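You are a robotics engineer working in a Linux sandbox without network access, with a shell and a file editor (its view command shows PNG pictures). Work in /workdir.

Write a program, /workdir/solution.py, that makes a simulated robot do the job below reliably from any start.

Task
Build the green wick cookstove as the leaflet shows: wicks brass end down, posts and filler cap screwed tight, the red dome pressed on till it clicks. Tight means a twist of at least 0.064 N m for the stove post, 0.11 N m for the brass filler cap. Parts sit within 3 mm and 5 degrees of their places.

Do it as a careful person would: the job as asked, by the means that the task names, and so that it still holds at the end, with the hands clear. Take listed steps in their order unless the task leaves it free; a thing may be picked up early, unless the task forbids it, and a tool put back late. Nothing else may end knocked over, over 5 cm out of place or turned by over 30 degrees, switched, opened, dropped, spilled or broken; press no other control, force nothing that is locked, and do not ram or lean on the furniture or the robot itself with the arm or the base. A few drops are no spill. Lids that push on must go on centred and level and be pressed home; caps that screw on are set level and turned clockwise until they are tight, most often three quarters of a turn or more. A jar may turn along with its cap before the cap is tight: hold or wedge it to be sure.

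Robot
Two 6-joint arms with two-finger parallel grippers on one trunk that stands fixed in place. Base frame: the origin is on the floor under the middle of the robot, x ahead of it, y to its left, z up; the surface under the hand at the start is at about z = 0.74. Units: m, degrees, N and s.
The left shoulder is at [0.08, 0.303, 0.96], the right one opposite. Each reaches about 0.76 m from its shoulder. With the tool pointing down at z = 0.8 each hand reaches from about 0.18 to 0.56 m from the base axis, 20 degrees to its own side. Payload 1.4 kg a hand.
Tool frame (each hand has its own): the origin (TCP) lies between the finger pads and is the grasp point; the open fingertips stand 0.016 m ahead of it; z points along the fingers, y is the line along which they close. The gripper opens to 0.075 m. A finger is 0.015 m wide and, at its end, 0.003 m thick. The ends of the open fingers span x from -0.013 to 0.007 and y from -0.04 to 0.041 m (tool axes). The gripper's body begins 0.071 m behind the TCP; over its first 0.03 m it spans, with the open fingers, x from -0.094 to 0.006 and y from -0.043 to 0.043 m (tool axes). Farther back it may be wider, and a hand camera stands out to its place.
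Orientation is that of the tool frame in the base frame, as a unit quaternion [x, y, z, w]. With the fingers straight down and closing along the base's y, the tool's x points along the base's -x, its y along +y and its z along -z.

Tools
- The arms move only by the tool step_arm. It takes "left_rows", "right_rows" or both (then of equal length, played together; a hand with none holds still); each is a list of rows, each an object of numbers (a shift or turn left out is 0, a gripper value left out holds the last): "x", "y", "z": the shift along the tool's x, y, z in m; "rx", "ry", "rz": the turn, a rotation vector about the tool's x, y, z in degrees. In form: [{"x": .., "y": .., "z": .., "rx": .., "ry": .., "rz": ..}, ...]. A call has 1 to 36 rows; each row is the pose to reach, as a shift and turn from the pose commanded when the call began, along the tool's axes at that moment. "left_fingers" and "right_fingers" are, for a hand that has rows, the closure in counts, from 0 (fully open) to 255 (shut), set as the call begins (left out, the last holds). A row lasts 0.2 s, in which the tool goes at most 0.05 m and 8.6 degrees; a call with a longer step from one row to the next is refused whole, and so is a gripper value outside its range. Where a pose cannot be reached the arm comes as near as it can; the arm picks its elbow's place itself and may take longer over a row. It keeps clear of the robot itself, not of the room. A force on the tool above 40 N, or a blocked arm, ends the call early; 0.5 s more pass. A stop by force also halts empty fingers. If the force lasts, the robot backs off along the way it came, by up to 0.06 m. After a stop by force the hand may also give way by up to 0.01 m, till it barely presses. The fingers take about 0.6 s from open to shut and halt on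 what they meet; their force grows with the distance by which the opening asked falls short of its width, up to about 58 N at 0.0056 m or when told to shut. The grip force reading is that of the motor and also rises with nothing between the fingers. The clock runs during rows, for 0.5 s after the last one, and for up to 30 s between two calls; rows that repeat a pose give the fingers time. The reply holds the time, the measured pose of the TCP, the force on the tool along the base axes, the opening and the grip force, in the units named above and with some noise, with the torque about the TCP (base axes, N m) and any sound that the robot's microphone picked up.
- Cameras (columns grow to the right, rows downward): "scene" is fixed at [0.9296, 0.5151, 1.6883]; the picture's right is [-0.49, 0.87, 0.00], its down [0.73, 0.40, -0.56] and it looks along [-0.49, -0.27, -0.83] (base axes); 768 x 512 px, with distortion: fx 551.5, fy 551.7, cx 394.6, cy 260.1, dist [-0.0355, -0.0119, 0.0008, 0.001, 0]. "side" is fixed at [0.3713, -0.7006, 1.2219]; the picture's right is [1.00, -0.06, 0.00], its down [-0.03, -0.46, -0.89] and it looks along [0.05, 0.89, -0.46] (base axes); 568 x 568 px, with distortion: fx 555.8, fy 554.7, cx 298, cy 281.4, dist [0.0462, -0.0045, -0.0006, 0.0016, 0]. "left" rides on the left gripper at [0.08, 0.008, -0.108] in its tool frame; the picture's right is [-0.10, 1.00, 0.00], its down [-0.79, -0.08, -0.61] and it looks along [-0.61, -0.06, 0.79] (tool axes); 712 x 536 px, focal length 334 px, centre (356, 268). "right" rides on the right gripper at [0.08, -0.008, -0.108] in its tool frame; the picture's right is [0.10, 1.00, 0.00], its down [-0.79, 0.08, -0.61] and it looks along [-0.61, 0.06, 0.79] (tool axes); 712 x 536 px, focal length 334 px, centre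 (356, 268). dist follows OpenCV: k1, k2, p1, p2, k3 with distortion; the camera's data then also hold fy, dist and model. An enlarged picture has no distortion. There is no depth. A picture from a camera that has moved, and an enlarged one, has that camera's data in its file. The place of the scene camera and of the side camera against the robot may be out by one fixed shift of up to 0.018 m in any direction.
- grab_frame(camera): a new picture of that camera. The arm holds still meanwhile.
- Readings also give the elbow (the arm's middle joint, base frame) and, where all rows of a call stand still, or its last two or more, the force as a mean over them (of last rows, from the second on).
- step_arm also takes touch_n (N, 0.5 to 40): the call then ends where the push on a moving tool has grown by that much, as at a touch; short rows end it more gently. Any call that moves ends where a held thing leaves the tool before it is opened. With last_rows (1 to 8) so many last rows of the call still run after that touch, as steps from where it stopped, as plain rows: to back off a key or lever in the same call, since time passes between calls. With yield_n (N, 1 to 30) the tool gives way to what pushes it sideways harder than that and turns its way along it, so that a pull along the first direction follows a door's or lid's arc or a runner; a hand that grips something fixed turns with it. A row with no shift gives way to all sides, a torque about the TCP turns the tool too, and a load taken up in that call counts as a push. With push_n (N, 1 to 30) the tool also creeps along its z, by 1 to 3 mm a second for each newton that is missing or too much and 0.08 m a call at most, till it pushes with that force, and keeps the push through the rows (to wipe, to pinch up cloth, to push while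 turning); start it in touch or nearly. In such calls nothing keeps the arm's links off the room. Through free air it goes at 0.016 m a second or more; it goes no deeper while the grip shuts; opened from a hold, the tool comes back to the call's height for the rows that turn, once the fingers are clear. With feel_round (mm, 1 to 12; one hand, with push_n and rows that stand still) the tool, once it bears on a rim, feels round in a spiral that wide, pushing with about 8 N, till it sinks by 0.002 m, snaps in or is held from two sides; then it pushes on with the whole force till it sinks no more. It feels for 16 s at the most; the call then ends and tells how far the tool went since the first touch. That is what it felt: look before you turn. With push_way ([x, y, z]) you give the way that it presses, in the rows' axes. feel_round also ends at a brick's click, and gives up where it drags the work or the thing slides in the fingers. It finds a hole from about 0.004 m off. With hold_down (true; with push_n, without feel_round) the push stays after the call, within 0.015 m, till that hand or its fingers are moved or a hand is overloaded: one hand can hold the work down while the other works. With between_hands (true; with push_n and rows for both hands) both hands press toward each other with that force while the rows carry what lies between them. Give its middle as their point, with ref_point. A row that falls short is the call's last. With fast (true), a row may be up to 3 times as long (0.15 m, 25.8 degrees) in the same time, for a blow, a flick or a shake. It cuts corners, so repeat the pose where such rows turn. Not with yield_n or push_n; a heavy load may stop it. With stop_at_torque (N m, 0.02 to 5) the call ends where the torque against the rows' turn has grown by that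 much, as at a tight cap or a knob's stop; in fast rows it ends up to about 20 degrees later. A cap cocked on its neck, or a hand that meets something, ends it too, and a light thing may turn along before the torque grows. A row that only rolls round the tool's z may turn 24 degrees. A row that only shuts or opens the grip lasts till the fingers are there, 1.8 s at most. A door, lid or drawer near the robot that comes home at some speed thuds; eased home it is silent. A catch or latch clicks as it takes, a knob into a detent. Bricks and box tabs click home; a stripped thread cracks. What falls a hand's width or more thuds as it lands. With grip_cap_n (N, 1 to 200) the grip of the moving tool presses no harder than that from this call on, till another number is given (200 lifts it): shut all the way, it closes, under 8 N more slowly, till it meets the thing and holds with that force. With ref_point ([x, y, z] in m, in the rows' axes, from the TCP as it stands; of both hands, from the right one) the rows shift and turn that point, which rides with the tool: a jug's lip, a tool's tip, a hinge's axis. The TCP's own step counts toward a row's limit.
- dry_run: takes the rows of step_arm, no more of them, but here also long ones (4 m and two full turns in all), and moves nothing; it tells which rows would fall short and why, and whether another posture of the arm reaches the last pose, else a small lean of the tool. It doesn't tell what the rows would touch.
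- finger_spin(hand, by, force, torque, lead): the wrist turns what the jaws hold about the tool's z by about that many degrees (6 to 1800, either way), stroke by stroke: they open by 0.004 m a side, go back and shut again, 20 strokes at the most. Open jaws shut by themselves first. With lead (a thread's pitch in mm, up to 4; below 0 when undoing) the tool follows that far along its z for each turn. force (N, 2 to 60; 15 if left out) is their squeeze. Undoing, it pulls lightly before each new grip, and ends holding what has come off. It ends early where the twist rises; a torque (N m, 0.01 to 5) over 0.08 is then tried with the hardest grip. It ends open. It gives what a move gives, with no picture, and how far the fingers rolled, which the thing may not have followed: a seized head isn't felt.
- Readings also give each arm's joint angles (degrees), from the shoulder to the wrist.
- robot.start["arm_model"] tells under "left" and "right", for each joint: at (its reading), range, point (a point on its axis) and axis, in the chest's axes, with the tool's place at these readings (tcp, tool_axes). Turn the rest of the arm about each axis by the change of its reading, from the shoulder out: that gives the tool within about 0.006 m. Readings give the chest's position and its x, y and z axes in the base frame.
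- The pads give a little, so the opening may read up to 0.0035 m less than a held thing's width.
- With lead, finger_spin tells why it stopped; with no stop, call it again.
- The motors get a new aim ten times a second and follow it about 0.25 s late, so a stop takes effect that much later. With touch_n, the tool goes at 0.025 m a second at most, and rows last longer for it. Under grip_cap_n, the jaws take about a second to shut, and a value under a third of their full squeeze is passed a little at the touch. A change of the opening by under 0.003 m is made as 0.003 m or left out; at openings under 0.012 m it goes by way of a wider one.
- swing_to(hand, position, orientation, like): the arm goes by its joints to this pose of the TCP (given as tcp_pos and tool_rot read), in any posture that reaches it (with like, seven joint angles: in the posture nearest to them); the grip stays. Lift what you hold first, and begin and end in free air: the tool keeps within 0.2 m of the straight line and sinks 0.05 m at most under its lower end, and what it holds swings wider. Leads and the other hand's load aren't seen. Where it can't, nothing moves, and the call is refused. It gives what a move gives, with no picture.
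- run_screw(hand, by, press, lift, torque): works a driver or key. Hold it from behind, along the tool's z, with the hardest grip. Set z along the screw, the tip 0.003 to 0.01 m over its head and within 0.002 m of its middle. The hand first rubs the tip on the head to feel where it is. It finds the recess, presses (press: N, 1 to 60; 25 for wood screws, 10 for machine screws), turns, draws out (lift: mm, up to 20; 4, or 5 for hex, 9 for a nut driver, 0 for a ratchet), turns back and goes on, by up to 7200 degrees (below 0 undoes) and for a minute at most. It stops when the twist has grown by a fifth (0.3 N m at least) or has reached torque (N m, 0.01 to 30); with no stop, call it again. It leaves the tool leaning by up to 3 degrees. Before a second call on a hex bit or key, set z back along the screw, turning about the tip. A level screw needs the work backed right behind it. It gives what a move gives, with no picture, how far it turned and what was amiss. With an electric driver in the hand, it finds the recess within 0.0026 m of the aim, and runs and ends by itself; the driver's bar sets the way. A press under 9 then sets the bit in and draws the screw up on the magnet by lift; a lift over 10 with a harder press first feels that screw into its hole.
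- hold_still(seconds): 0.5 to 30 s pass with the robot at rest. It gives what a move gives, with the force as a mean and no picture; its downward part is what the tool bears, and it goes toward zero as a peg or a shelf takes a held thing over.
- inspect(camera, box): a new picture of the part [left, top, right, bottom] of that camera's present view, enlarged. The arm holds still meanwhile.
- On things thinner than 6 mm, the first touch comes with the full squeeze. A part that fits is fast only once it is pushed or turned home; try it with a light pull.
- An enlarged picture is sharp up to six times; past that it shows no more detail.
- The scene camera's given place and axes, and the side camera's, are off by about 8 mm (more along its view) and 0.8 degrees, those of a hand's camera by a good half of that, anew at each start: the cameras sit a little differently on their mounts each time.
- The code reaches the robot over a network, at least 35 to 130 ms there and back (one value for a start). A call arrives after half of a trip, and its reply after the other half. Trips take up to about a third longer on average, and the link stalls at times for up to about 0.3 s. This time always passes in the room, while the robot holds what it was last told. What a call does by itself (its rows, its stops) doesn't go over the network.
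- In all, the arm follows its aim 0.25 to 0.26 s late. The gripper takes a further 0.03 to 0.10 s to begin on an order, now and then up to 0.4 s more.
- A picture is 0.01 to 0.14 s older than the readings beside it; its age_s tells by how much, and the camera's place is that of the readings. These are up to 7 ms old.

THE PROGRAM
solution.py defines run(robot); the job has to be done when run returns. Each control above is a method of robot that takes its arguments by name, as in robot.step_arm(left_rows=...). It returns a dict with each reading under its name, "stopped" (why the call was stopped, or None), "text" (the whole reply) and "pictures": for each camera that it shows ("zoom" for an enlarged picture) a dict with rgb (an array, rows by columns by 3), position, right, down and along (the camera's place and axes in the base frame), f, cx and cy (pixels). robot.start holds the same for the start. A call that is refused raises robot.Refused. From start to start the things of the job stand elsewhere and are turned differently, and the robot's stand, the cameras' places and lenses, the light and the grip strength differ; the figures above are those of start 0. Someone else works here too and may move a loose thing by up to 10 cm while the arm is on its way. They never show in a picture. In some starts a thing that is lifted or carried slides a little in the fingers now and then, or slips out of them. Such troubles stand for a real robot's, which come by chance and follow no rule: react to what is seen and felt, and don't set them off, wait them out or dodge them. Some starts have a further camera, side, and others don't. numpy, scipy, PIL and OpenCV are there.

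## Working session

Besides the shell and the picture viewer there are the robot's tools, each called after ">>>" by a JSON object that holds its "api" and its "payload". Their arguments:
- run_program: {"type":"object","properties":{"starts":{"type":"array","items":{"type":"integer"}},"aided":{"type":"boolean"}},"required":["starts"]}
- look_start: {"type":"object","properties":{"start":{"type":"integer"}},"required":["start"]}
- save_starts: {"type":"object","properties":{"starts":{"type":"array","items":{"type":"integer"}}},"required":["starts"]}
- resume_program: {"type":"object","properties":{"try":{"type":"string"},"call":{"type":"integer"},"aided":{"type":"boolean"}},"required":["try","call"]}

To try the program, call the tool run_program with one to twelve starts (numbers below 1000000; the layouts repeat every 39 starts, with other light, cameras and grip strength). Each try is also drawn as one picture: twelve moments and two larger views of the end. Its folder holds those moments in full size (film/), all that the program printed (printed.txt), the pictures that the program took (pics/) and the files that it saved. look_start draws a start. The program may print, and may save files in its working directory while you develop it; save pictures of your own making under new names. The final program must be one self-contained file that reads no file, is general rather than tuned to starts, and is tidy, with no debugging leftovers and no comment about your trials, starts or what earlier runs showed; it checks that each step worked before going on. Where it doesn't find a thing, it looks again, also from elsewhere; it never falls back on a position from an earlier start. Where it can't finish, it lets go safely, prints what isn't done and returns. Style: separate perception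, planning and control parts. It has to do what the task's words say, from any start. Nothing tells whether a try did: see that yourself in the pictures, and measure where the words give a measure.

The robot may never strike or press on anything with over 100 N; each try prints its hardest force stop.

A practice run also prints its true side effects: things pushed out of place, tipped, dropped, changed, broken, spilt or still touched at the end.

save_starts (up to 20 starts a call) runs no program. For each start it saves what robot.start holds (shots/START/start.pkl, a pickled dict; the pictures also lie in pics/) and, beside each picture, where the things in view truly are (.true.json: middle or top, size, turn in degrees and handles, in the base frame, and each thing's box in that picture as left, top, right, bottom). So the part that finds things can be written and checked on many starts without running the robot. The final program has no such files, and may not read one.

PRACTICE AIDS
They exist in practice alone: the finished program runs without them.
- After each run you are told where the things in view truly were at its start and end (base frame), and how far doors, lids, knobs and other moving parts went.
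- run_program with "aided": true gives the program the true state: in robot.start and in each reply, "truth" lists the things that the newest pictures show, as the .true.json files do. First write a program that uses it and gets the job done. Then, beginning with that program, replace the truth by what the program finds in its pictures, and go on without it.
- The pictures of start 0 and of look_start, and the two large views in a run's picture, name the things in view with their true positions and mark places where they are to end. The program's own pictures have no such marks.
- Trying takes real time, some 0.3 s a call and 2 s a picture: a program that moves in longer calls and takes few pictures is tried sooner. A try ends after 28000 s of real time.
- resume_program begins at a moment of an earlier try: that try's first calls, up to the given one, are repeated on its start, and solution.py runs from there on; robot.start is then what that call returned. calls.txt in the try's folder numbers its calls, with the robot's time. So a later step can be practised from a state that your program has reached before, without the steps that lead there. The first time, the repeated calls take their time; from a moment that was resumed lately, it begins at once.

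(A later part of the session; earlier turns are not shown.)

```bash
cd /workdir && cat src/vision.py src/arm.py src/parts.py
```

```text
from shapes import *
import cv2
from scipy.linalg import block_diag

GOOD_FIT, FAIR_FIT = 0.5, 0.35


class Picture:
    """A picture without distortion, and the camera's place as the robot gave it."""

    def __init__(self, data):
        rgb = np.asarray(data['rgb'])
        self.f, self.centre = data['f'], np.array([data['cx'], data['cy']], float)
        if 'dist' in data:
            k = np.array([[self.f, 0, data['cx'] - 0.5], [0, data.get('fy', self.f), data['cy'] - 0.5], [0, 0, 1]])
            square = k.copy()
            square[1, 1] = self.f
            rgb = cv2.undistort(rgb, k, np.array(data['dist'], float), None, square)
        self.rgb = rgb
        self.size = np.array(rgb.shape[1::-1])
        self.smooth = cv2.GaussianBlur(rgb.astype(np.float32), (0, 0), 0.6)
        u, _, v = np.linalg.svd(np.array([data['right'], data['down'], data['along']]).T)
        self.given = pose(data['position'], u @ v)

    def pixels(self, points):
        """Where points, given in the camera's axes, show."""
        return points[..., :2] / np.maximum(points[..., 2:], 1e-3) * self.f + self.centre

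    def rays(self, pixels):
        xy = (np.asarray(pixels, float) - self.centre) / self.f
        return np.concatenate([xy, np.ones(xy.shape[:-1] + (1,))], axis=-1)

    def inside(self, pixels, margin=3):
        return np.all((pixels > margin) & (pixels < self.size - margin), axis=-1)

    def sample(self, pixels, image=None):
        image = self.smooth if image is None else image
        flat = (pixels - 0.5).astype(np.float32).reshape(-1, 2)
        padded = np.concatenate([flat, np.zeros((-len(flat) % 512 + 512, 2), np.float32)]).reshape(-1, 512, 2)
        values = cv2.remap(image, padded, None, cv2.INTER_LINEAR, borderMode=cv2.BORDER_REPLICATE)
        return values.reshape((-1,) + image.shape[2:])[:len(flat)].reshape(pixels.shape[:-1] + image.shape[2:])

    def normals(self, edges):
        """The edges' normals in the picture, pointing out of the thing."""
        at = self.pixels(edges.point)
        along, out = (self.pixels(edges.point + 1e-4 * v) - at for v in (edges.along, edges.out))
        normal = along[:, ::-1] * [1, -1] / (np.linalg.norm(along, axis=1)[:, None] + 1e-12)
        return normal * np.where(np.sum(normal * out, axis=1) < 0, -1, 1)[:, None]

    def contrast(self, edges, reach):
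        """How strongly the picture steps at each whole pixel along each edge's normal. Steps count for more in the dark."""
        at, normal = self.pixels(edges.point), self.normals(edges)
        spots = at[:, None] + np.arange(-reach - 2, reach + 3)[None, :, None] * normal[:, None]
        along = (normal[:, ::-1] * [1, -1])[:, None]
        colour = sum(self.sample(spots + k * along) for k in (-1.2, 0, 1.2)) / 3
        inward = (colour[:, :-2] - colour[:, 2:]) / 2 * np.sqrt(np.maximum(1, 90 / (colour[:, 1:-1].mean(axis=2, keepdims=True) + 15)))
        grey = inward.mean(axis=2, keepdims=True)
        size = np.sqrt(np.sum(grey ** 2 + 4 * (inward - grey) ** 2, axis=2) / 3)
        wrong_way = np.sum(inward * edges.step[:, None], axis=2) < 0
        return np.where(wrong_way, 4 * size / (size + 12), size) * self.inside(spots[:, 1:-1], 2)


def visible_edges(picture, solids, t, others=(), gap=6.0):
    """The edges of a thing at pose t (camera's axes) that nothing hides, in the camera's axes."""
    eye = inv(t)[:3, 3]
    edges = Edges.join(e for s in solids for e in s.edges(eye, gap * np.linalg.norm(eye) / picture.f)).moved(t)
    edges = edges[(edges.point[:, 2] > 0.02) & picture.inside(picture.pixels(edges.point))]
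    return edges[~hidden_by([(solids, t)] + list(others), np.zeros(3), edges.point)]


def nudge(t, step):
    """The pose shifted and turned along its own axes."""
    return t @ pose(step[:3], rot(step[3:]))


def offset(a, b):
    """The step that nudges pose a to pose b."""
    d = inv(a) @ b
    return np.r_[d[:3, 3], rotvec(d[:3, :3])]


def spread(shift, turn):
    """Covariance of a pose from standard deviations in mm and degrees."""
    return np.diag(np.r_[np.broadcast_to(shift, 3) * MM, np.radians(np.broadcast_to(turn, 3))] ** 2)


def carry(t):
    """Matrix that turns a step of the frame t into the same step of the frame that t is given in."""
    r, (x, y, z) = t[:3, :3], t[:3, 3]
    return np.block([[r, np.array([[0, -z, y], [z, 0, -x], [-y, x, 0]]) @ r], [np.zeros((3, 3)), r]])


def edge_rates(picture, edges, normal, t):
    """How many pixels each edge point moves along its normal for each unit of a step of the pose t."""
    p = edges.point
    push = np.c_[normal, -np.sum(normal * p[:, :2], axis=1) / p[:, 2]] * (picture.f / p[:, 2:])
    return np.c_[push @ t[:3, :3], np.cross(p - t[:3, 3], push) @ t[:3, :3]]


def edge_candidates(picture, edges, reach, count=4):
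    """The offsets of the strongest steps along each normal, and how much each is to be believed."""
    c = picture.contrast(edges, reach)
    before, mid, after = c[:, :-2], c[:, 1:-1], c[:, 2:]
    peak = np.where((mid >= before) & (mid > after) & (mid > 1.5), mid, 0)
    best = np.argsort(-peak, axis=1)[:, :count]
    place = np.arange(-reach, reach + 1) + 0.5 * (before - after) / np.minimum(before - 2 * mid + after, -1e-6)
    strength = np.take_along_axis(peak, best, 1)
    return np.where(strength > 0, np.take_along_axis(place, best, 1), 0), strength ** 2 / (strength ** 2 + 5.0 ** 2)


class Fit:
    """A thing's pose in the camera's axes, what the picture alone tells of it, and how well the edges agree (0 to 1): all of them
    (score), and those that tell the thing's height (ends), if any show."""

    def __init__(self, t, information=np.zeros((6, 6)), pull=np.zeros(6), score=0.0, count=0, ends=np.nan):
        self.pose, self.information, self.pull, self.score, self.count, self.ends = t, information, pull, score, count, ends
        self.good = score > GOOD_FIT


def refine(picture, solids, start, covariance, others=(), blur=(4.0, 2.5, 1.5, 1.0, 0.7), prior=None):
    """Pulls a model's edges onto the picture's, trusting ever nearer edges only. The outline may show a little too wide,
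    and more so at the top than at the foot or the other way round."""
    t, prior = start, start if prior is None else prior
    facet = 0.15 * MM * picture.f / np.linalg.norm(start[:3, 3])
    belief = block_diag(np.linalg.inv(covariance), (0.2 + facet / 3) ** -2, 0.25 ** -2)
    for width in np.hypot(blur, 0.6 * facet):
        edges = visible_edges(picture, solids, t, others)
        if len(edges) < 8:
            return Fit(start)
        place, trust = edge_candidates(picture, edges, int(np.ceil(2.5 * width)) + 1)
        height = edges.point @ t[:3, 2]
        rates = np.c_[edge_rates(picture, edges, picture.normals(edges), t), np.ones(len(edges)), (height - height.mean()) / (height.std() + 0.01)]
        share = edges.weight / (0.8 * width) ** 2 * min(1.0, 120.0 / len(edges))
        step, away = np.zeros(8), np.r_[offset(prior, t), 0, 0]
        for _ in range(6):
            miss = place - (rates @ step)[:, None]
            near = trust * np.exp(-0.5 * (miss / width) ** 2)
            weight = near / (near.sum(axis=1, keepdims=True) + 0.15) * share[:, None]
            normal = rates.T @ (rates * weight.sum(axis=1)[:, None])
            step = np.linalg.solve(normal + belief, rates.T @ np.sum(weight * place, axis=1) - belief @ away)
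        t = nudge(t, step[:6])
    agreement = (trust * np.exp(-0.5 * miss ** 2 / (1.2 ** 2 + facet ** 2))).max(axis=1)
    level = edges.weight * np.abs(rates[:, 2]) * edges.point[:, 2] / picture.f
    score, ends = np.average(agreement, weights=edges.weight), np.average(agreement, weights=level) if level.sum() > 1 else np.nan
    information = normal[:6, :6] - normal[:6, 6:] @ np.linalg.solve((normal + belief)[6:, 6:], normal[6:, :6])
    return Fit(t, information, (belief @ (away + step))[:6], score, len(edges), ends)


def step_size(picture, spots, normal, step, stride, image=None):
    """How clearly (0 to 1) the picture steps across these spots."""
    inward = picture.sample(spots - stride * normal, image) - picture.sample(spots + stride * normal, image)
    grey = inward.mean(axis=-1, keepdims=True)
    size = np.sqrt(np.sum(grey ** 2 + 4 * (inward - grey) ** 2, axis=-1) / 3)
    size *= np.where(np.sum(inward * step, axis=-1) < 0, 0.2, 1.0) * picture.inside(spots)
    return size / (size + 15)


def slide(picture, edges, t, reach, keep=2):
    """The poses, swung about the camera by up to reach pixels, at which the model's edges lie best on the picture's."""
    edges = edges[::len(edges) // 250 + 1]
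    stride = max(1.5, reach / 24)
    grid = np.arange(-reach, reach + 0.1, stride)
    shifts = np.stack(np.meshgrid(grid, grid), axis=-1)
    at = picture.pixels(edges.point)
    soft = cv2.GaussianBlur(picture.smooth, (0, 0), 0.7 * stride)
    total = (step_size(picture, at + shifts[:, :, None], picture.normals(edges), edges.step, stride, soft) @ edges.weight).astype(np.float32)
    peaks = np.argwhere(total == cv2.dilate(total, np.ones((5, 5))))
    peaks = peaks[np.argsort(-total[tuple(peaks.T)])[:keep]]
    middle = at.mean(axis=0)
    return [pose(axes=rot(np.cross(unit(picture.rays(middle)), unit(picture.rays(middle + shifts[tuple(p)]))))) @ t for p in peaks]


def match(picture, solids, t, covariance, others=()):
    """The best fit of a model that is expected at pose t, give or take the covariance. Right there a fair fit is good enough."""
    edges = visible_edges(picture, solids, t, others)
    if len(edges) < 8:
        return Fit(t)
    rates = edge_rates(picture, edges, picture.normals(edges), t)
    doubt = np.percentile(np.sqrt(np.sum(rates @ covariance * rates, axis=1)), 80)
    starts = [t] + (slide(picture, edges, t, min(3 * doubt + 3, 140)) if doubt > 1.5 else [])
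    widest = np.clip(doubt / 2, 2.5, 9.0)
    blur = np.geomspace(widest, 0.7, int(np.log(widest / 0.7) / 0.42) + 1)
    surprise = lambda fit: offset(t, fit.pose) @ np.linalg.solve(covariance, offset(t, fit.pose))
    best = max((refine(picture, solids, start, 2 * covariance, others, blur, t) for start in starts), key=lambda fit: fit.score - 0.004 * surprise(fit))
    best.good |= best.score > FAIR_FIT and surprise(best) < 9
    return best


def best_turns(picture, details, t, turns, others=()):
    """The turns of a thing about its axis, best first, by how well its details lie on the picture's edges."""
    def clarity(turn):
        edges = visible_edges(picture, details, t @ pose(axes=rot_z(turn)), others, gap=3.0)
        return np.sum(edges.weight * (step_size(picture, picture.pixels(edges.point), picture.normals(edges), edges.step, 1.8) - 0.3))
    return sorted(turns, key=clarity, reverse=True)
from staging import *


class Trouble(Exception):
    """A step cannot be done as things stand."""


class Arm:
    """Moves one arm. Poses are where the tool truly is, as far as that is known, unless they are called commands."""
    OPEN = 0.075
    STIFFNESS = np.array([300.0, 240.0, 200.0, 35.0, 14.0, 9.0])

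    def __init__(self, robot, side, belief):
        self.robot, self.side, self.belief, self.kin = robot, side, belief, Kinematics(side)
        self.mount = self.kin.camera_mount()
        start = Picture(robot.start['pictures'][side]).given @ inv(self.mount)
        hanging = pose(start[:3, 3], tool_axes(0, 0))
        self.command = hanging if np.linalg.norm(offset(start, hanging)) < np.radians(1.5) else start
        self.tool = Tool(self.kin, self.kin.inverse(start)[0])
        belief.enrol(self.tool, self.tool.covariance())
        self.camera = belief.enrol(Frame(self.mount, self.tool), spread(4.5, 0.4))
        self.load = self.grip = self.watching = None
        self.rested = True
        self.take(robot.start)

    def take(self, reply):
        value = lambda name: reply[f'{self.side}_{name}']
        self.reads(pose(value('tcp_pos'), self.kin.forward(self.kin.from_readings(value('joint angles')))[:3, :3]))
        self.width, self.force, self.torque = value('grip_width'), np.array(value('wrist_force')), np.array(value('ft_torque'))
        self.stopped, self.text = reply.get('stopped'), reply.get('text', '')

    def reads(self, t):
        self.read = t
        self.belief.moved(self.tool, self.kin.inverse(t)[0])

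    @property
    def pose(self):
        return self.tool.pose

    def mover(self, width=None, load=None):
        return Mover(self.tool, self.width if width is None else width, load)

    def as_read(self, t):
        """The pose that the readings give when the tool truly is at t."""
        return self.kin.forward(self.tool.reading(t))

    def play(self, commands, opening=None, **options):
        """One call that takes the tool through these commands. Tells whether it ran to its end."""
        steps = [offset(self.command, t) * [1, 1, 1, *np.degrees([1, 1, 1])] for t in commands]
        options[f'{self.side}_rows'] = [dict(zip(('x', 'y', 'z', 'rx', 'ry', 'rz'), map(float, step))) for step in steps]
        if opening is not None:
            options[f'{self.side}_fingers'] = int(round(255 * (1 - min(opening, self.OPEN) / self.OPEN)))
        try:
            self.take(self.robot.step_arm(**options))
        except self.robot.Refused as refusal:
            raise Trouble(f'the {self.side} arm refused a move ({refusal})')
        whole = not self.stopped and 'out of reach' not in self.text
        self.rested = len(commands) > 3 and all(np.allclose(t, commands[-1]) for t in commands[-4:])
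        self.command = commands[-1] if whole else self.read
        if self.load is not None and not self.holds():
            raise Trouble(f'the {self.load.model.name} slipped out of the fingers')
        return whole

    def holds(self):
        """Whether the fingers stand as far apart as they should in their grip. On a thin wall they may read as shut."""
        return self.grip.thickness - 0.0042 < self.width < self.grip.thickness + 0.0035 and 'left the tool' not in self.text

    def follow(self, commands, pace=0.046, swing=8.2, rest=0, opening=None, **options):
        """Goes along the commands in rows of at most that many metres and degrees, and slowly where the joints' errors change."""
        stops = [self.command] + list(commands)
        steps = [offset(a, b) for a, b in zip(stops, stops[1:])]
        drifts = np.abs(np.diff([self.tool.drift(self.kin.inverse(t)[0]) for t in stops], axis=0)).max(axis=1)
        marks = np.cumsum([0] + [max(np.linalg.norm(step[:3]) / pace, np.degrees(np.linalg.norm(step[3:])) / swing, drift, 1e-6)
                                 for step, drift in zip(steps, drifts)])
        count = int(np.ceil(marks[-1]))
        places = np.interp(marks[-1] * np.arange(1, count + 1) / count, marks, np.arange(len(stops)))
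        rows = [blend(stops[k], stops[k + 1], place - k) for place in places for k in [min(int(place), len(steps) - 1)]] + stops[-1:] * rest
        return all(self.play(rows[k:k + 36], opening, **options) for k in range(0, len(rows), 36))

    def go(self, *targets, **options):
        return self.follow([self.as_read(t) for t in targets], **options)

    def shift(self, a, b):
        """The command that moves the joints as they differ between poses a and b."""
        return self.kin.forward(self.kin.inverse(self.command)[0] + self.tool.reading(b) - self.tool.reading(a))

    def creep(self, aim, target, pace=0.004, **options):
        """Goes on from the last aim to the target and makes up most of what it fell short by."""
        start = blend(aim, self.pose, 0.65)
        return self.follow([self.shift(start, blend(start, target, share)) for share in (0.25, 0.5, 0.75, 1)], pace, **options)

    def descend(self, drop, *plumbs, pace=0.006):
        """Goes down by drop and meanwhile most of the way to each of the plumbs, which are poses at the present height."""
        now = self.pose
        stops = [blend(now, plumb, 0.65) for plumb in plumbs]
        return self.follow([self.shift(now, raised(t, -drop * (k + 1) / len(stops))) for k, t in enumerate(stops)], pace)

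    def lift(self, height, pace=0.01):
        """Goes straight up by that much, or as far as the arm reaches."""
        return self.creep(self.pose, self.mover().column(self.pose, self.pose[2, 3] + height + 0.003), pace)

    def settle(self, target, point=(0, 0, 0), within=0.5 * MM, tries=8):
        """Works the tool against the joints' friction till that point of it is where the target has it."""
        for _ in range(tries):
            miss = apply(target, point) - apply(self.pose, point)
            if np.hypot(*miss[:2]) < within and abs(miss[2]) < 2 * within:
                return True
            self.play([blend(self.command, self.shift(self.pose, target), 0.8)])
        return False

    def loaded(self, t, point, force):
        """The command under which the tool, held at t, puts that force on a point in the base frame."""
        points, axes, _ = self.kin.frames(self.kin.inverse(t)[0])
        return self.kin.forward(self.tool.reading(t) + np.degrees(np.cross(axes, point - points) @ force / self.STIFFNESS))

    def shut(self, grip, harder=1.0):
        """Takes that grip. Tells whether the fingers met what they should."""
        self.grip = grip
        self.play([self.command] * 4, 0.0, grip_cap_n=grip.force * harder)
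        return self.holds()

    def open(self, opening):
        self.load = self.grip = None
        self.play([self.command], opening, grip_cap_n=200)

    def picture(self, box=None):
        """The hand camera's picture, or that part of it enlarged. A stretched arm is first given time to come to rest."""
        if not self.rested and self.tool.q[2] < 50:
            self.play([self.command] * 4)
        if box is None:
            picture = Picture(self.robot.grab_frame(camera=self.side)['pictures'][self.side])
        else:
            picture = Picture(self.robot.inspect(camera=self.side, box=[int(v) for v in box])['pictures']['zoom'])
        self.reads(picture.given @ inv(self.mount))
        return picture
from shapes import *
from functools import cached_property, lru_cache

TABLE = 0.74
TUBES = [polar(36.76, 22.5 + 45 * k) for k in range(8)]
STUDS = [polar(87.9, a) for a in (-30, 90, 210)]
FINS = (30, 150, 270)
PEG, NECK, KNOB = polar(92.5, 30), polar(92.5, -90), polar(126, 135)
WICK_HOLES = [(36.0 * x, 40.0 * y) for y in (-0.5, 0.5) for x in (-1.5, -0.5, 0.5, 1.5)]
POST_HOLES = [(46.0 * x, 0.0) for x in (-1, 0, 1)]


def bulk(radius, low, high, at=(0, 0), bore=-1e3, half=(0, 0), turn=0.0):
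    """An upright room-taker in mm: a rounded box, a rod or a tube."""
    return np.r_[np.array([at[0], at[1], half[0], half[1], bore, radius, low, high]) * MM, np.radians(turn)]


class Model:
    """How a thing looks and what room it takes. Its origin is the middle of its foot."""

    def __init__(self, name, body, bulks, details=()):
        self.name, self.body, self.details, self.bulks = name, body, list(details), np.array(bulks)
        self.solids = self.body + self.details
        self.height = self.bulks[:, 7].max()
        self.radius = np.max(np.hypot(*self.bulks[:, :2].T) + np.hypot(*self.bulks[:, 2:4].T) + self.bulks[:, 5])
        self.middle = UP * self.height / 2


def tank_model():
    body = [Lathe([(0, 0, 0), (112.1, 0, -0.3), (114.1, 6.8, -0.5), (114.1, 9.4, -0.5), (112.2, 9.5, 0), (112.2, 47.6, -1),
                   (108.6, 54.7, -1), (99.4, 56.3, -1), (0, 56.3, 0)], GREEN),
            Lathe([(0, 91.4, 0), (64, 91.4, 1), (64, 100.9, 1), (60.7, 100.9, 1), (60.7, 95, 0.5), (25.8, 95, 0.3),
                   (25.8, 98.7, 0.3), (21.8, 104, 1), (0, 104, 0)]),
            Lathe([(0, 56, 0), (42, 56, 0), (42, 91.4, 0), (0, 91.4, 0)], sides=0)]
    details = [Lathe([(0, 55.3, 0), (5.85, 55.3, 1), (5.85, 63.3, -1), (4.85, 64.3, -1), (0, 64.3, 0)], WHITE, PEG),
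               Lathe([(0, 55.3, 0), (10.2, 55.3, 0.5), (10.2, 66.5, -1), (9.5, 67.2, -1), (0, 67.2, 0)], BRASS, NECK),
               Spot(8.2, 67.2, (-1, 0, 1), NECK),
               Hull([rot_z(135) @ [r, *(polar(13.4, a) + (0, 74.6))] for r in (121, 130.8) for a in range(0, 360, 30)], DARK, 0.7)]
    for at in TUBES:
        details += [Lathe([(0, 95, 0), (5.96, 95, 0.7), (5.96, 100.9, 1), (0, 100.9, 0)], BRASS, at), Spot(3.9, 100.9, DARK, at)]
    details += [Lathe([(0, 55.3, 0), (2.45, 55.3, 1), (2.45, 66, -1), (1.45, 67, -1), (0, 67, 0)], WHITE, at) for at in STUDS]
    bulks = [bulk(113, 0, 56), bulk(43, 56, 95), bulk(64, 91, 101), bulk(24, 95, 104), bulk(6, 56, 64.5, PEG), bulk(10.2, 56, 67.2, NECK),
             bulk(3, 71, 78, polar(85, 135), half=(40, 0), turn=135), bulk(5, 61, 88, KNOB, half=(0, 9), turn=135)]
    return Model('tank', body, bulks + [bulk(2.5, 56, 67, at) for at in STUDS], details)


def block_model(name, width, height, holes, bore):
    return Model(name, [box((-75, 75), (-width / 2, width / 2), (0, height), crease=1.0)] + [Spot(bore, height, ANY, at, 0.5) for at in holes],
                 [bulk(0, 0, height, half=(75, width / 2))])


def tube_model(name, radius, height, step=ANY):
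    bore = radius - 0.5
    return Model(name, [Lathe([(bore, 0, 1), (radius, 0, 1), (radius, height, 1), (bore, height, 1), (bore, 0, 1)], step)],
                 [bulk(radius + 0.4, 0, height, bore=bore - 0.4)])


def ring_model():
    body = [Lathe([(67.9, 0, 0.5), (105, 0, 0.5), (105, 2.7, 1), (67.9, 2.7, 1), (67.9, 0, 0.5)], DARK)]
    fin = [(71, 2.7), (102.5, 2.7), (102.5, 19.5), (98.4, 24.3), (40.3, 24.3), (40.3, 12.2)]
    details = [Lathe([(4.6, 0, 0), (8, 0, 0), (8, 2.7, 0), (4.6, 2.7, -1), (4.6, 0, 0)], DARK, at, 0, False) for at in STUDS]
    details += [Hull([rot_z(a) @ [r, y, z] for r, z in fin for y in (-2.3, 2.3)], DARK) for a in FINS]
    return Model('pot ring', body, [bulk(105, 0, 2.7, bore=68)] + [bulk(2.3, 3, 24.3, polar(71.4, a), half=(29, 0), turn=a) for a in FINS], details)


TANK = tank_model()
RING = ring_model()
WICK_BLOCK = block_model('wick block', 84, 35.8, WICK_HOLES, 4.45)
POST_BLOCK = block_model('post block', 62, 35, POST_HOLES, 7.8)
WICK = Model('wick', [Lathe([(0, 0, 0), (2.6, 0, -1), (3.66, 2, -1), (3.66, 39.7, 0.5), (0, 39.7, 0)], BRASS),
                      Lathe([(0, 39.7, 0), (3.9, 39.7, 0), (3.9, 67.7, -1), (3.07, 70, 1), (0, 70, 0)], WHITE)], [bulk(4, 0, 70)])
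POST = Model('post', [Lathe([(0, 0, 0), (7, 0, 1), (7, 142, 1), (0, 142, 0)], DARK),
                      Lathe([(0, 142, 0), (3.5, 142, 0.5), (3.5, 151.5, -1), (1.5, 156, 1), (0, 156, 0)])], [bulk(7, 0, 142), bulk(3.5, 142, 156)])
INNER = tube_model('inner sleeve', 28.7, 65)
OUTER = tube_model('outer sleeve', 46.2, 80)
SHIELD = tube_model('heat shield', 59.4, 95, GREEN)
SPREADER = Model('flame spreader', [Lathe([(0, 8, 0), (31, 8, 1), (31, 10.5, 1), (7, 10.5, 0.4), (7, 26, 0.7), (5, 28, 0.7), (0, 28, 0)])],
                 [bulk(31, 0, 10.5), bulk(7, 10.5, 28)])
CAP = Model('filler cap', [Lathe([(0, 0, 0), (14.1, 0, 1), (14.1, 14.2, -1), (13.3, 15.6, -1), (0, 15.6, 0)], BRASS)], [bulk(14.1, 0, 15.6)])
DOME = Model('red dome', [Lathe([(0, 0, 0), (10.5, 0, 1), (10.5, 16, 0.7), (6, 21.1, 0.7), (0, 21.1, 0)], RED)], [bulk(10.5, 0, 21.1)])
STOCK = {WICK_BLOCK: (WICK, WICK_HOLES), POST_BLOCK: (POST, POST_HOLES)}
HOLE_FLOOR = 8.0


def stock_solids(model):
    """The parts that stand in a full block."""
    part, holes = STOCK.get(model, (None, ()))
    return [solid.shifted((*at, HOLE_FLOOR)) for at in holes for solid in part.solids]


@lru_cache(maxsize=None)
def hand_solids(width):
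    """Generous bodies of the gripper's parts, in the tool's axes, for an opening in whole mm."""
    solids = [box((-94, 6), (-50, 50), (-101, -66))]
    if width < 17:
        solids.append(box((-80, 8), (-width / 2 - 1, width / 2 + 1), (-66, -8)))
    knee = [(8, -1, -13), (8, 8, -13), (-28, -1, -13), (-28, 5, -13)]
    for corners in ([(8, -1, 18), (8, 3, 18), (-7, -1, 18), (-7, 3, 18)], [(8, -1, -66), (8, 34, -66), (-80, -1, -66), (-80, 20, -66)]):
        solids += [Hull([(x, side * (y + width / 2), z) for x, y, z in corners + knee]) for side in (1, -1)]
    return solids


def finger_outlines(width):
    lines = [([(7, 1.38, 15), (7, 6.56, -13.3), (7, 15.6, -35)], (0, 1, 0)),
             ([(6, 0, 16), (-5.25, 0, 16), (-15.3, 0, 6), (-35.7, 0, -25)], (0, -1, 0)),
             ([(7, 0.2, 13.2), (7, 2, 13.2)], (0, 0, 1))]
    return [Wire([(x, side * (y + width / MM / 2), z) for x, y, z in corners], np.multiply(out, (1, side, 1)), DARK)
            for corners, out in lines for side in (1, -1)]
```

```bash
cd /workdir && cat src/planning.py src/room.py
```

```text
from room import *
from copy import copy


def turned(t, degrees):
    """The pose turned about its own upright axis."""
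    return t @ pose(axes=rot_z(degrees))


def standing(t):
    """The pose set upright on the table."""
    return pose([t[0, 3], t[1, 3], TABLE], rot_z(bearing(t[:3, 0])))


class Grip:
    """How a part is taken (mm, N). Each spot is a point of the part that comes to lie at the pad's point, and the fingers'
    heading there. The part looks the same after any of the turns."""

    def __init__(self, spots, thickness, opening, force, pad=(0, 0, 0), turns=range(0, 360, 10)):
        self.spots, self.force, self.turns = spots, force, turns
        self.thickness, self.opening, self.pad = thickness * MM, opening * MM, np.array(pad) * MM

    def holds(self, lean):
        """The tool's poses in the part's axes."""
        return [pose(np.array(point) * MM - axes @ self.pad, axes) for *point, heading in self.spots for axes in [tool_axes(heading, lean)]]


TIP, PAD, EDGE, CORNER = (1.5, 0, 10), (0, 0, 6), (5, 0, 6), (5, 0, 14)
GRIPS = {DOME: Grip([(0, 0, 11.5, 0)], 21, 34, 58, TIP),
         CAP: Grip([(0, 0, 11.5, 0)], 28.2, 36, 30, TIP),
         WICK: Grip([(0, 0, 62, 0)], 7.8, 20, 15, PAD),
         INNER: Grip([(0, 0, 57, 0)], 57.4, 70, 20, PAD),
         SPREADER: Grip([(0, 0, 21.5, 0)], 13.8, 28, 25, TIP),
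         OUTER: Grip([(0, side * 46, 75, 0) for side in (1, -1)], 2.5, 14, 58, EDGE),
         POST: Grip([(0, 0, height, 0) for height in (100, 125)], 14, 26, 50),
         SHIELD: Grip([(0, side * 59.2, 90, 0) for side in (1, -1)], 2.5, 14, 58, EDGE),
         RING: Grip([(*polar(54, FINS[0]), 15, FINS[0] + way) for way in (0, 180)], 4.6, 22, 58, TIP, (0, 120, 240))}
# The ring's grip from outside, which leaves its other fins free for the other hand.
PASSING_GRIP = Grip(GRIPS[RING].spots[1:], 4.6, 22, 58, TIP, GRIPS[RING].turns)
# The spots by which heavy or far things are towed over the table.
HITCHES = {TANK: [Grip([(*at, 60.8, heading) for heading in range(0, 360, 15)], thickness, thickness + 14, 58, CORNER)
                  for at, thickness in [(NECK, 20.4), (PEG, 11.7)] + [(stud, 4.9) for stud in STUDS]],
           RING: [Grip([(*polar(94, fin), 15, fin + way)], 4.6, 26, 58, CORNER) for fin in FINS for way in (0, 156, 168, 180, 192, 204)]}


class Seat:
    """A place for a part's foot, on a thing or on the table. Counted from there (mm), the part comes to rest at the height rest,
    meets the seat's mouth at the height depth and is free to go sideways at the height rise. It has that much play."""

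    def __init__(self, parent, local, rest=0.0, depth=0.0, rise=30.0, play=2.0):
        self.parent, self.local = parent, local
        self.rest, self.depth, self.rise, self.play = np.array([rest, depth, rise, play]) * MM

    @property
    def pose(self):
        return self.local if self.parent is None else self.parent.pose @ self.local

    def shifted(self, by):
        """The same seat that far aside (mm)."""
        other = copy(self)
        other.local = self.local @ pose(np.r_[by, 0] * MM)
        return other

    def turn(self, t):
        """How far a part at pose t is turned against the seat."""
        return bearing((inv(self.pose) @ t)[:3, 0])

    def miss(self, t):
        """How far a part at pose t is off the axis and above the seat (m), and how much it tilts (degrees)."""
        d = inv(self.pose) @ t
        return np.hypot(*d[:2, 3]), d[2, 3], np.degrees(np.arccos(min(1.0, d[2, 2])))

    def takes(self, part):
        """Whether the part stands in the seat, or on its thread. Any place on the table will do."""
        aside, height, tilt = self.miss(part.pose)
        highest = (self.depth + self.rest) / 2 - MM if part.model in THREADS else 2.2 * MM
        return self.parent is None or aside < 2.7 * MM and -2.2 * MM < height < highest and tilt < 4


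# For each part in the leaflet's order: its places on the tank, their height, and rest, depth, rise and play of its seats.
ASSEMBLY = {DOME: ([PEG], 55.3, (3.0, 9, 26, 0.3)),
            CAP: ([NECK], 55.5, (4.0, 11.7, 30, 0.3)),
            WICK: (TUBES, 55, (0, 46, 66, 0.3)),
            INNER: ([(0, 0)], 95, (0, 30, 48, 1.5)),
            SPREADER: ([(0, 0)], 152, (0, 8, 26, 1.5)),
            OUTER: ([(0, 0)], 95, (0, 30, 98, 1.5)),
            POST: (STUDS, 55.3, (2.6, 11.7, 31, 0.3)),
            SHIELD: ([(0, 0)], 95, (0, 6, 128, 1.0)),
            RING: ([(0, 0)], 197.3, (0, 14, 32, 1.0))}
# For the parts that are screwed on: the twist that counts as tight (N m) and about how far they turn till then (degrees).
THREADS = {CAP: (0.11, 750), POST: (0.064, 1100)}


def seats_on(tank, model):
    places, height, measures = ASSEMBLY[model]
    return [Seat(tank, pose(np.r_[at, height] * MM), *measures) for at in places]


class Reach:
    """Judges where one arm can hold things, among what stands in the room. Costs are infinite for what cannot be done."""
    BEST_LEAN = 17

    def __init__(self, tool, room):
        self.tool, self.kin, self.room = tool, tool.kin, room

    def strain(self, t, rise):
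        """The cost of the arm's posture at t and that much above it."""
        mover = Mover(self.tool, 0)
        slack = min(mover.stretch(t), mover.stretch(raised(t, rise)))
        if slack < 0.003:
            return np.inf
        q = self.kin.inverse(t)[0]
        return (0.012 / slack) ** 2 / 4 + (q[5] / 55) ** 2 + (q[4] / 40) ** 2

    def crowding(self, t, rise, opening):
        """The cost of what stands near the hand at t and on its way up from there, and of what blocks its camera's view."""
        mover = Mover(self.tool, opening)
        if mover.clearance(self.room, t) < 0.5 * MM:
            return np.inf
        least = min(mover.clearance(self.room, raised(t, h)) for h in np.arange(0.005, rise + 0.02, 0.02))
        sightline = np.c_[np.linspace(apply(t, CAMERA) + 0.015 * UP, t[:3, 3], 12)[:-3], np.zeros(9)]
        return np.inf if least < 1.5 * MM else (4 * MM / least) ** 2 + 1.5 * (self.room.clearance(sightline) < 0.004)

    def best(self, poses, rise, opening):
        """The least cost among the poses, and that pose."""
        best = np.inf, None
        for strain, t in sorted(((self.strain(t, rise), t) for t in poses), key=lambda option: option[0]):
            if strain >= best[0]:
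                break
            best = min(best, (strain + self.crowding(t, rise, opening), t), key=lambda option: option[0])
        return best

    def at(self, part, hold, grip, rise):
        """The least cost of having that hold on a part at that pose, and the tool's pose."""
        return self.best([turned(part, turn) @ hold for turn in grip.turns], rise, grip.opening)

    def carry(self, grip, stations):
        """The cheapest hold that serves at all stations (a part's pose and the rise from it): the cost and the tool's poses."""
        best = np.inf, None
        for lean in sorted(range(0, 80, 4), key=lambda lean: abs(lean - self.BEST_LEAN)):
            for hold in grip.holds(lean):
                cost, poses = ((lean - self.BEST_LEAN) / 18) ** 2, []
                for part, rise in stations:
                    more, t = self.at(part, hold, grip, rise) if cost < best[0] else (np.inf, None)
                    cost, poses = cost + more, poses + [t]
                best = min(best, (cost, poses), key=lambda option: option[0])
        return best

    def meeting(self, other, part, seat):
        """Where this arm best passes the part that it holds to the other arm, which is to bring it to the seat: the part's pose
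        there and the other arm's hold, or None."""
        grip, options = GRIPS[part.model], []
        holds = [(cost + lean / 40, turned(np.eye(4), turn) @ hold) for lean in (20, 28, 36, 48) for hold in grip.holds(lean)
                 for cost in [other.at(seat.pose, hold, grip, seat.rise)[0]] if cost < np.inf for turn in grip.turns]
        for x, y, z, turn in itertools.product((0.36, 0.42, 0.48), (-0.12, -0.04, 0.04), (0.12, 0.19, 0.26), range(0, 360, 20)):
            place = pose([x, y, TABLE + z], rot_z(turn))
            cost = self.strain(place @ inv(part.local), 0.05) + 3 * z - 3 * x
            if cost < 1 and self.room.clearance(carry_balls(place, skin(part.model))) > 0.025:
                options += [(cost + more + other.strain(place @ hold, 0.07), place, hold) for more, hold in holds]
        for cost, place, hold in sorted(options, key=lambda option: option[0]):
            mine, its = place @ inv(part.local), place @ hold
            if cost < np.inf and self.crowding(mine, 0.05, grip.opening) + other.crowding(its, 0.07, 0.05) < 0.3:
                beside = Room([arm_bulks(self.kin, mine, grip.opening)])
                if min(Mover(other.tool, 0.05).clearance(beside, raised(its, height)) for height in (0, 0.07)) > 0.005:
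                    return place, hold
        return None

    def grasps(self, part, grip):
        """The holds that can be had on a thing as it stands, each with its cost."""
        options = [(((lean - self.BEST_LEAN) / 18) ** 2 + self.strain(part @ hold, 0.03), hold) for lean in range(11, 72, 4) for hold in grip.holds(lean)]
        return [(cost, hold) for strain, hold in options if strain < np.inf
                for cost in [strain + self.crowding(part @ hold, 0.03, grip.opening) / 4] if cost < np.inf]

    def stroke(self, part, hold, opening, gap, most=120):
        """The widest turn about a standing part's axis that keeps that gap to all else: the turns at its start and its clockwise end."""
        mover = Mover(self.tool, opening)
        turns = np.arange(-120, 121, 5) + wrap(bearing(part[:3, 3] - self.kin.base) + 90 - bearing((part @ hold)[:3, 1]))
        free = [self.strain(t, 0.005) < 5 and mover.clearance(self.room, raised(t, 0.004)) > gap and mover.clearance(self.room, t) > 0
                for turn in turns for t in [turned(part, turn) @ hold]]
        runs = [list(run) for ok, run in itertools.groupby(range(len(turns)), free.__getitem__) if ok]
        run = turns[max(runs, key=len)] if runs else turns[:1]
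        spare = max(0, run[-1] - run[0] - most) / 2
        return run[-1] - spare, run[0] + spare

    def twist(self, part, grip):
        """The best hold for screwing a standing part: its cost, the hold, and the turns at the start and the end of a stroke."""
        options = [(1.5 * lean + end - start + risk + 1e3 * (start - end < 25), hold, start, end) for lean in range(14, 56, 5)
                   for hold in grip.holds(lean) for gap, risk in ((5.5 * MM, 0), (3.5 * MM, 70))
                   for start, end in [self.stroke(part, hold, grip.opening, gap)]]
        return min(options, key=lambda option: option[0])
from finding import *
import itertools


def balls_along(corners, radius, gap):
    """Balls (x, y, z, radius) along a chain of corners, all in mm."""
    corners = np.array(corners, float)
    points = [np.linspace(a, b, int(np.linalg.norm(b - a) / gap) + 2) for a, b in zip(corners, corners[1:])]
    return np.c_[np.concatenate(points), np.full(sum(map(len, points)), radius)] * MM


@lru_cache(maxsize=None)
def finger_balls(width):
    """Balls that outline the fingers, in the tool's axes, for an opening in whole mm."""
    chains = [([(7, 0, -13), (7, 0, 16), (-5, 0, 16), (-15, 0, 6), (-28, 0, -13)], 3), ([(7, 6.5, -13), (7, 2, 16), (-5, 2, 16), (-28, 4, -13)], 3),
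              ([(7, 0, -13), (7, 0, -66)], 7), ([(7, 6.5, -13), (7, 16, -35), (7, 34, -66)], 7),
              ([(-28, 2, -13), (-36, 2, -25), (-80, 5, -66)], 7), ([(-10, 6, -13), (-20, 13, -35), (-45, 28, -66)], 7)]
    one = np.concatenate([balls_along(corners, 0, gap) for corners, gap in chains]) + [0, width * MM / 2, 0, 0]
    return np.r_[one, one * [1, -1, 1, 1]]


def body_balls():
    """Balls that outline the gripper's rail, motor and camera, in the tool's axes."""
    chains = [balls_along([(-2, -62, z), (-2, 62, z), (-86, 45, z), (-86, -45, z), (-2, -62, z)], 9, 12) for z in (-74, -93)]
    chains += [balls_along([(-44, 0, -95), (-44, 0, -170)], 34, 20), balls_along([(-10, 0, -128), (80, 0, -128)], 12, 14)]
    return np.concatenate(chains + [balls_along([(90, -8, -121), (90, 8, -121)], 24, 20)])


BODY_BALLS = body_balls()
TRUNK = [bulk(0, 820, 895, (35, 0), half=(125, 425)), bulk(45, 895, 1800, (-40, 0))] + [bulk(62, 895, 1020, (60, y)) for y in (-300, 300)]


def carry_balls(t, balls):
    return np.c_[apply(t, balls[:, :3]), balls[:, 3]]


@lru_cache(maxsize=None)
def skin(model):
    """Balls that outline a thing, in its own axes."""
    rings = []
    for x, y, half_x, half_y, _, radius, low, high, turn in model.bulks:
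        count = 4 * int(radius / 0.0064 + 1)
        around = np.array([polar(1, a) for a in (np.arange(count) + 0.5) * 360 / count])
        outline = (around * radius + np.sign(around) * (half_x, half_y)) @ rot([0, 0, turn])[:2, :2].T + (x, y)
        rings += [np.c_[outline, np.full(len(outline), z), np.zeros(len(outline))] for z in np.linspace(low, high, int((high - low) / 0.02) + 2)]
    return np.concatenate(rings)


def outline(thing):
    return apply(thing.pose, skin(thing.model)[:, :3])


def arm_balls(kin, t, width):
    """Balls that outline the hand, the wrist and the forearm when the tool is at t."""
    elbow, pitch, yaw = kin.frames(kin.inverse(t)[0])[0][2:5]
    links = np.r_[np.linspace(elbow, pitch, 7), np.linspace(pitch, yaw, 3)]
    return np.r_[carry_balls(t, np.r_[finger_balls(int(np.ceil(width / MM))), BODY_BALLS]), np.c_[links, np.full(len(links), 0.045)]]


def arm_bulks(kin, t, width):
    """The room that is left to an arm: some way round it, and all above it."""
    return np.array([bulk(17 + 1.3 * r, z - r - 30, 2e3, (x, y)) for x, y, z, r in arm_balls(kin, t, width)[::5] / MM])


def bulks_at(model, t):
    """The room that a thing takes when it stands upright at pose t."""
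    bulks = model.bulks.copy()
    bulks[:, :2] = apply(t, np.c_[bulks[:, :2], np.zeros(len(bulks))])[:, :2]
    bulks[:, 6:8] += t[2, 3]
    bulks[:, 8] += np.radians(bearing(t[:3, 0]))
    return bulks


def gaps(bulks, balls):
    """The distance from each ball to the nearest of the bulks."""
    x, y, half_x, half_y, bore, radius, floor, top, turn = bulks.T[:, :, None]
    dx, dy, c, s = balls[:, 0] - x, balls[:, 1] - y, np.cos(turn), np.sin(turn)
    out = np.hypot(np.maximum(np.abs(c * dx + s * dy) - half_x, 0), np.maximum(np.abs(c * dy - s * dx) - half_y, 0))
    side, over = np.maximum(out - radius, bore - out), np.maximum(floor - balls[:, 2], balls[:, 2] - top)
    distance = np.hypot(np.maximum(side, 0), np.maximum(over, 0)) + np.minimum(np.maximum(side, over), 0)
    return distance.min(axis=0, initial=1.0) - balls[:, 3]


class Room:
    """The table and whatever stands on it."""
    FAR = 0.05

    def __init__(self, many):
        self.bulks = np.concatenate([np.zeros((0, 9))] + list(many))
        self.extent = np.hypot(self.bulks[:, 2], self.bulks[:, 3]) + self.bulks[:, 5]

    def plus(self, *many):
        return Room([self.bulks, *many])

    def clearance(self, balls, table=True):
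        low, high = (balls[:, :3] - balls[:, 3:]).min(axis=0) - self.FAR, (balls[:, :3] + balls[:, 3:]).max(axis=0) + self.FAR
        near = np.all((self.bulks[:, :2] + self.extent[:, None] > low[:2]) & (self.bulks[:, :2] - self.extent[:, None] < high[:2]), axis=1)
        least = min(self.FAR, low[2] + self.FAR - TABLE) if table else self.FAR
        bulks = self.bulks[near & (self.bulks[:, 7] > low[2])]
        return gaps(bulks, balls[balls[:, 2] - balls[:, 3] < bulks[:, 7].max(initial=0) + self.FAR]).min(initial=least)


class Mover:
    """An arm as the planner sees it: its opening and the balls of what it carries, in the tool's axes."""
    CRUISE = 0.125

    def __init__(self, tool, width, load=None):
        self.tool, self.kin, self.width, self.load = tool, tool.kin, width, load

    def stretch(self, t, margin=3.0):
        """How much more the arm could stretch at this pose (m); below 0 where it cannot take the pose."""
        (q, slack), camera = self.kin.inverse(t), apply(t, CAMERA)
        clear_of_trunk = np.linalg.norm((camera - self.kin.base)[:2]) > 0.1 + margin / 100 and camera[0] > 0.09 + margin / 50
        if slack < 0 or not clear_of_trunk:
            return -1.0
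        read, read_slack = self.kin.inverse(pose(-self.tool.shift) @ t)
        read -= self.tool.lasting
        inside = np.all(np.minimum(q + 2, read) > self.kin.LOW + margin) and np.all(np.maximum(q - 2, read) < self.kin.HIGH - margin)
        return slack - 1.6 * max(0.0, slack - read_slack) if inside and abs(q[0]) < 100 and q[2] < 150 else -1.0

    def clearance(self, room, t):
        least = room.clearance(arm_balls(self.kin, t, self.width))
        return least if self.load is None else min(least, room.clearance(carry_balls(t, self.load)))

    def passes(self, room, poses, gap, slack=0.001):
        return all(self.stretch(t) > slack for t in poses) and all(self.clearance(room, t) > gap for t in poses)

    def sweep(self, a, b):
        """Poses from a to b that swing round the shoulder."""
        spoke_a, spoke_b = a[:3, 3] - self.kin.base, b[:3, 3] - self.kin.base
        about = lambda degrees: pose(self.kin.base) @ pose(axes=rot_z(degrees)) @ pose(-self.kin.base)
        swing = wrap(bearing(spoke_b) - bearing(spoke_a))
        back = about(-swing) @ b
        count = int(max(np.linalg.norm(spoke_b - spoke_a) / 0.02, np.degrees(np.linalg.norm(offset(a, back)[3:])) / 5)) + 1
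        return [about(swing * share) @ blend(a, back, share) for share in np.arange(1, count + 1) / count]

    def drawn_in(self, t, height, pull):
        """The pose lifted to that height and drawn toward the shoulder, at least by pull and as far as reach demands."""
        inward = unit((self.kin.base - t[:3, 3]) * [1, 1, 0])
        poses = [pose(inward * d) @ raised(t, max(0.0, height - t[2, 3])) for d in pull + np.arange(0, 0.2, 0.01)]
        t = next((p for p in poses if self.kin.inverse(p)[1] > 0.008 + max(0.0, 1.6 * inward @ self.tool.shift)), poses[0])
        bent = max(0.0, self.tool.reading(t)[3] - 78) * (self.load is None)
        return t @ pose(axes=rot([0, -np.radians(bent), 0]))

    def column(self, t, height):
        """The highest pose within reach straight above t, up to that height."""
        rises = itertools.takewhile(lambda h: self.stretch(raised(t, h), 1.0) > 0.003, np.arange(0.005, height - t[2, 3], 0.005))
        return raised(t, max(rises, default=0.0))

    def way_out(self, room, t, height):
        """Poses that lead the open fingers up to that height, and backward as far as reach demands and the room allows."""
        back, poses = pose(0.01 * unit(t[:3, 0] * [1, 1, 0])), [self.column(t, height)]
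        while poses[-1][2, 3] < height - 0.008 and len(poses) < 8 and self.passes(room, [back @ poses[-1]], 3 * MM):
            poses.append(self.column(back @ poses[-1], height))
        return poses

    def through(self, stops):
        return [t for a, b in zip(stops, stops[1:]) if not np.allclose(a, b) for t in self.sweep(a, b)] or stops[-1:]

    def detour(self, start, goal, free):
        """Grows trees of random moves from both ends till a free move joins them. Returns the poses on that way, or None."""
        random, trees = np.random.default_rng(0), ([[start]], [[goal]])
        for k in range(900):
            near, far = trees[k % 2], trees[1 - k % 2]
            path = near[random.integers(len(near))]
            shift, (turn, nod) = random.normal([0, 0, 0.015], 0.04), random.normal(0, [14, 0.12])
            t = pose(path[-1][:3, 3] + shift, rot_z(turn) @ path[-1][:3, :3] @ rot([0, nod, 0]))
            if free(self.sweep(path[-1], t)):
                near.append(path + [t])
                other = min(far, key=lambda p: np.linalg.norm((p[-1] - t)[:3, 3]))
                if free(self.sweep(t, other[-1])):
                    rest, stops = (near[-1] + other[::-1])[::-1 if k % 2 else 1][1:], [start]
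                    while rest:
                        far = next((i for i in range(len(rest) - 1, 0, -1) if free(self.sweep(stops[-1], rest[i]))), 0)
                        stops, rest = stops + [rest[far]], rest[far + 1:]
                    return self.through(stops)
        return None

    def route(self, room, start, goal, wander=False):
        """Poses that lead from start to goal clear of everything, or None: up, across and down, or else by any detour."""
        ends = [(t[:3, 3], self.clearance(room, t)) for t in (start, goal)]
        if ends[1][1] <= 0 or self.stretch(goal, 0) <= 0:
            return None

        def free(poses, gap):
            needed = lambda t: min(gap, *(least - 0.001 + 0.1 * np.linalg.norm(t[:3, 3] - at) for at, least in ends))
            return all(self.stretch(t, 0) > 0 for t in poses) and all(self.clearance(room, t) >= needed(t) for t in poses)

        if wander:
            return self.detour(start, goal, lambda poses: free(poses, 0.005))
        heights = min(start[2, 3], goal[2, 3]) + np.arange(0, 0.32, 0.03)
        if np.linalg.norm((goal - start)[:2, 3]) > 0.06:
            cruise = TABLE + self.CRUISE + (0 if self.load is None else -np.min(self.load[:, :3] @ goal[2, :3]))
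            heights = sorted(heights, key=lambda h: h - cruise if h > cruise else 1 + cruise - h)
        for gap, pull, height in itertools.product((0.015, 0.007), (0.0, 0.06, 0.14), heights):
            poses = self.through([start, self.column(start, height), self.drawn_in(start, height, pull),
                                  self.drawn_in(goal, height, pull), self.column(goal, height), goal])
            if free(poses, gap):
                return poses
        return None

    def vantages(self, room, point, distance, lean=25, veer=0):
        """Tool poses whose camera shows the point in front of the fingers, those nearest to the wish first."""
        toward = bearing(point - self.kin.base)
        wishes = itertools.product(distance * np.array([1, 1.2, 1.45, 1.8, 2.3]), range(-5, 66, 10), range(-90, 91, 15), (20, 12, 28))
        cost = lambda w: abs(np.log(w[0] / distance)) * 3 + abs(w[1] - lean) / 25 + abs(w[2] - veer) / 35 + abs(w[3] - 20) / 12
        for far, leaning, veering, early in sorted(wishes, key=cost):
            axes = tool_axes(toward + veering, leaning)
            ray = tool_axes(toward + veering, leaning + CAMERA_PITCH - early)[:, 2]
            t = pose(point - far * ray - axes @ CAMERA, axes)
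            if self.passes(room, [t], 0.025, 0.006):
                yield t
```

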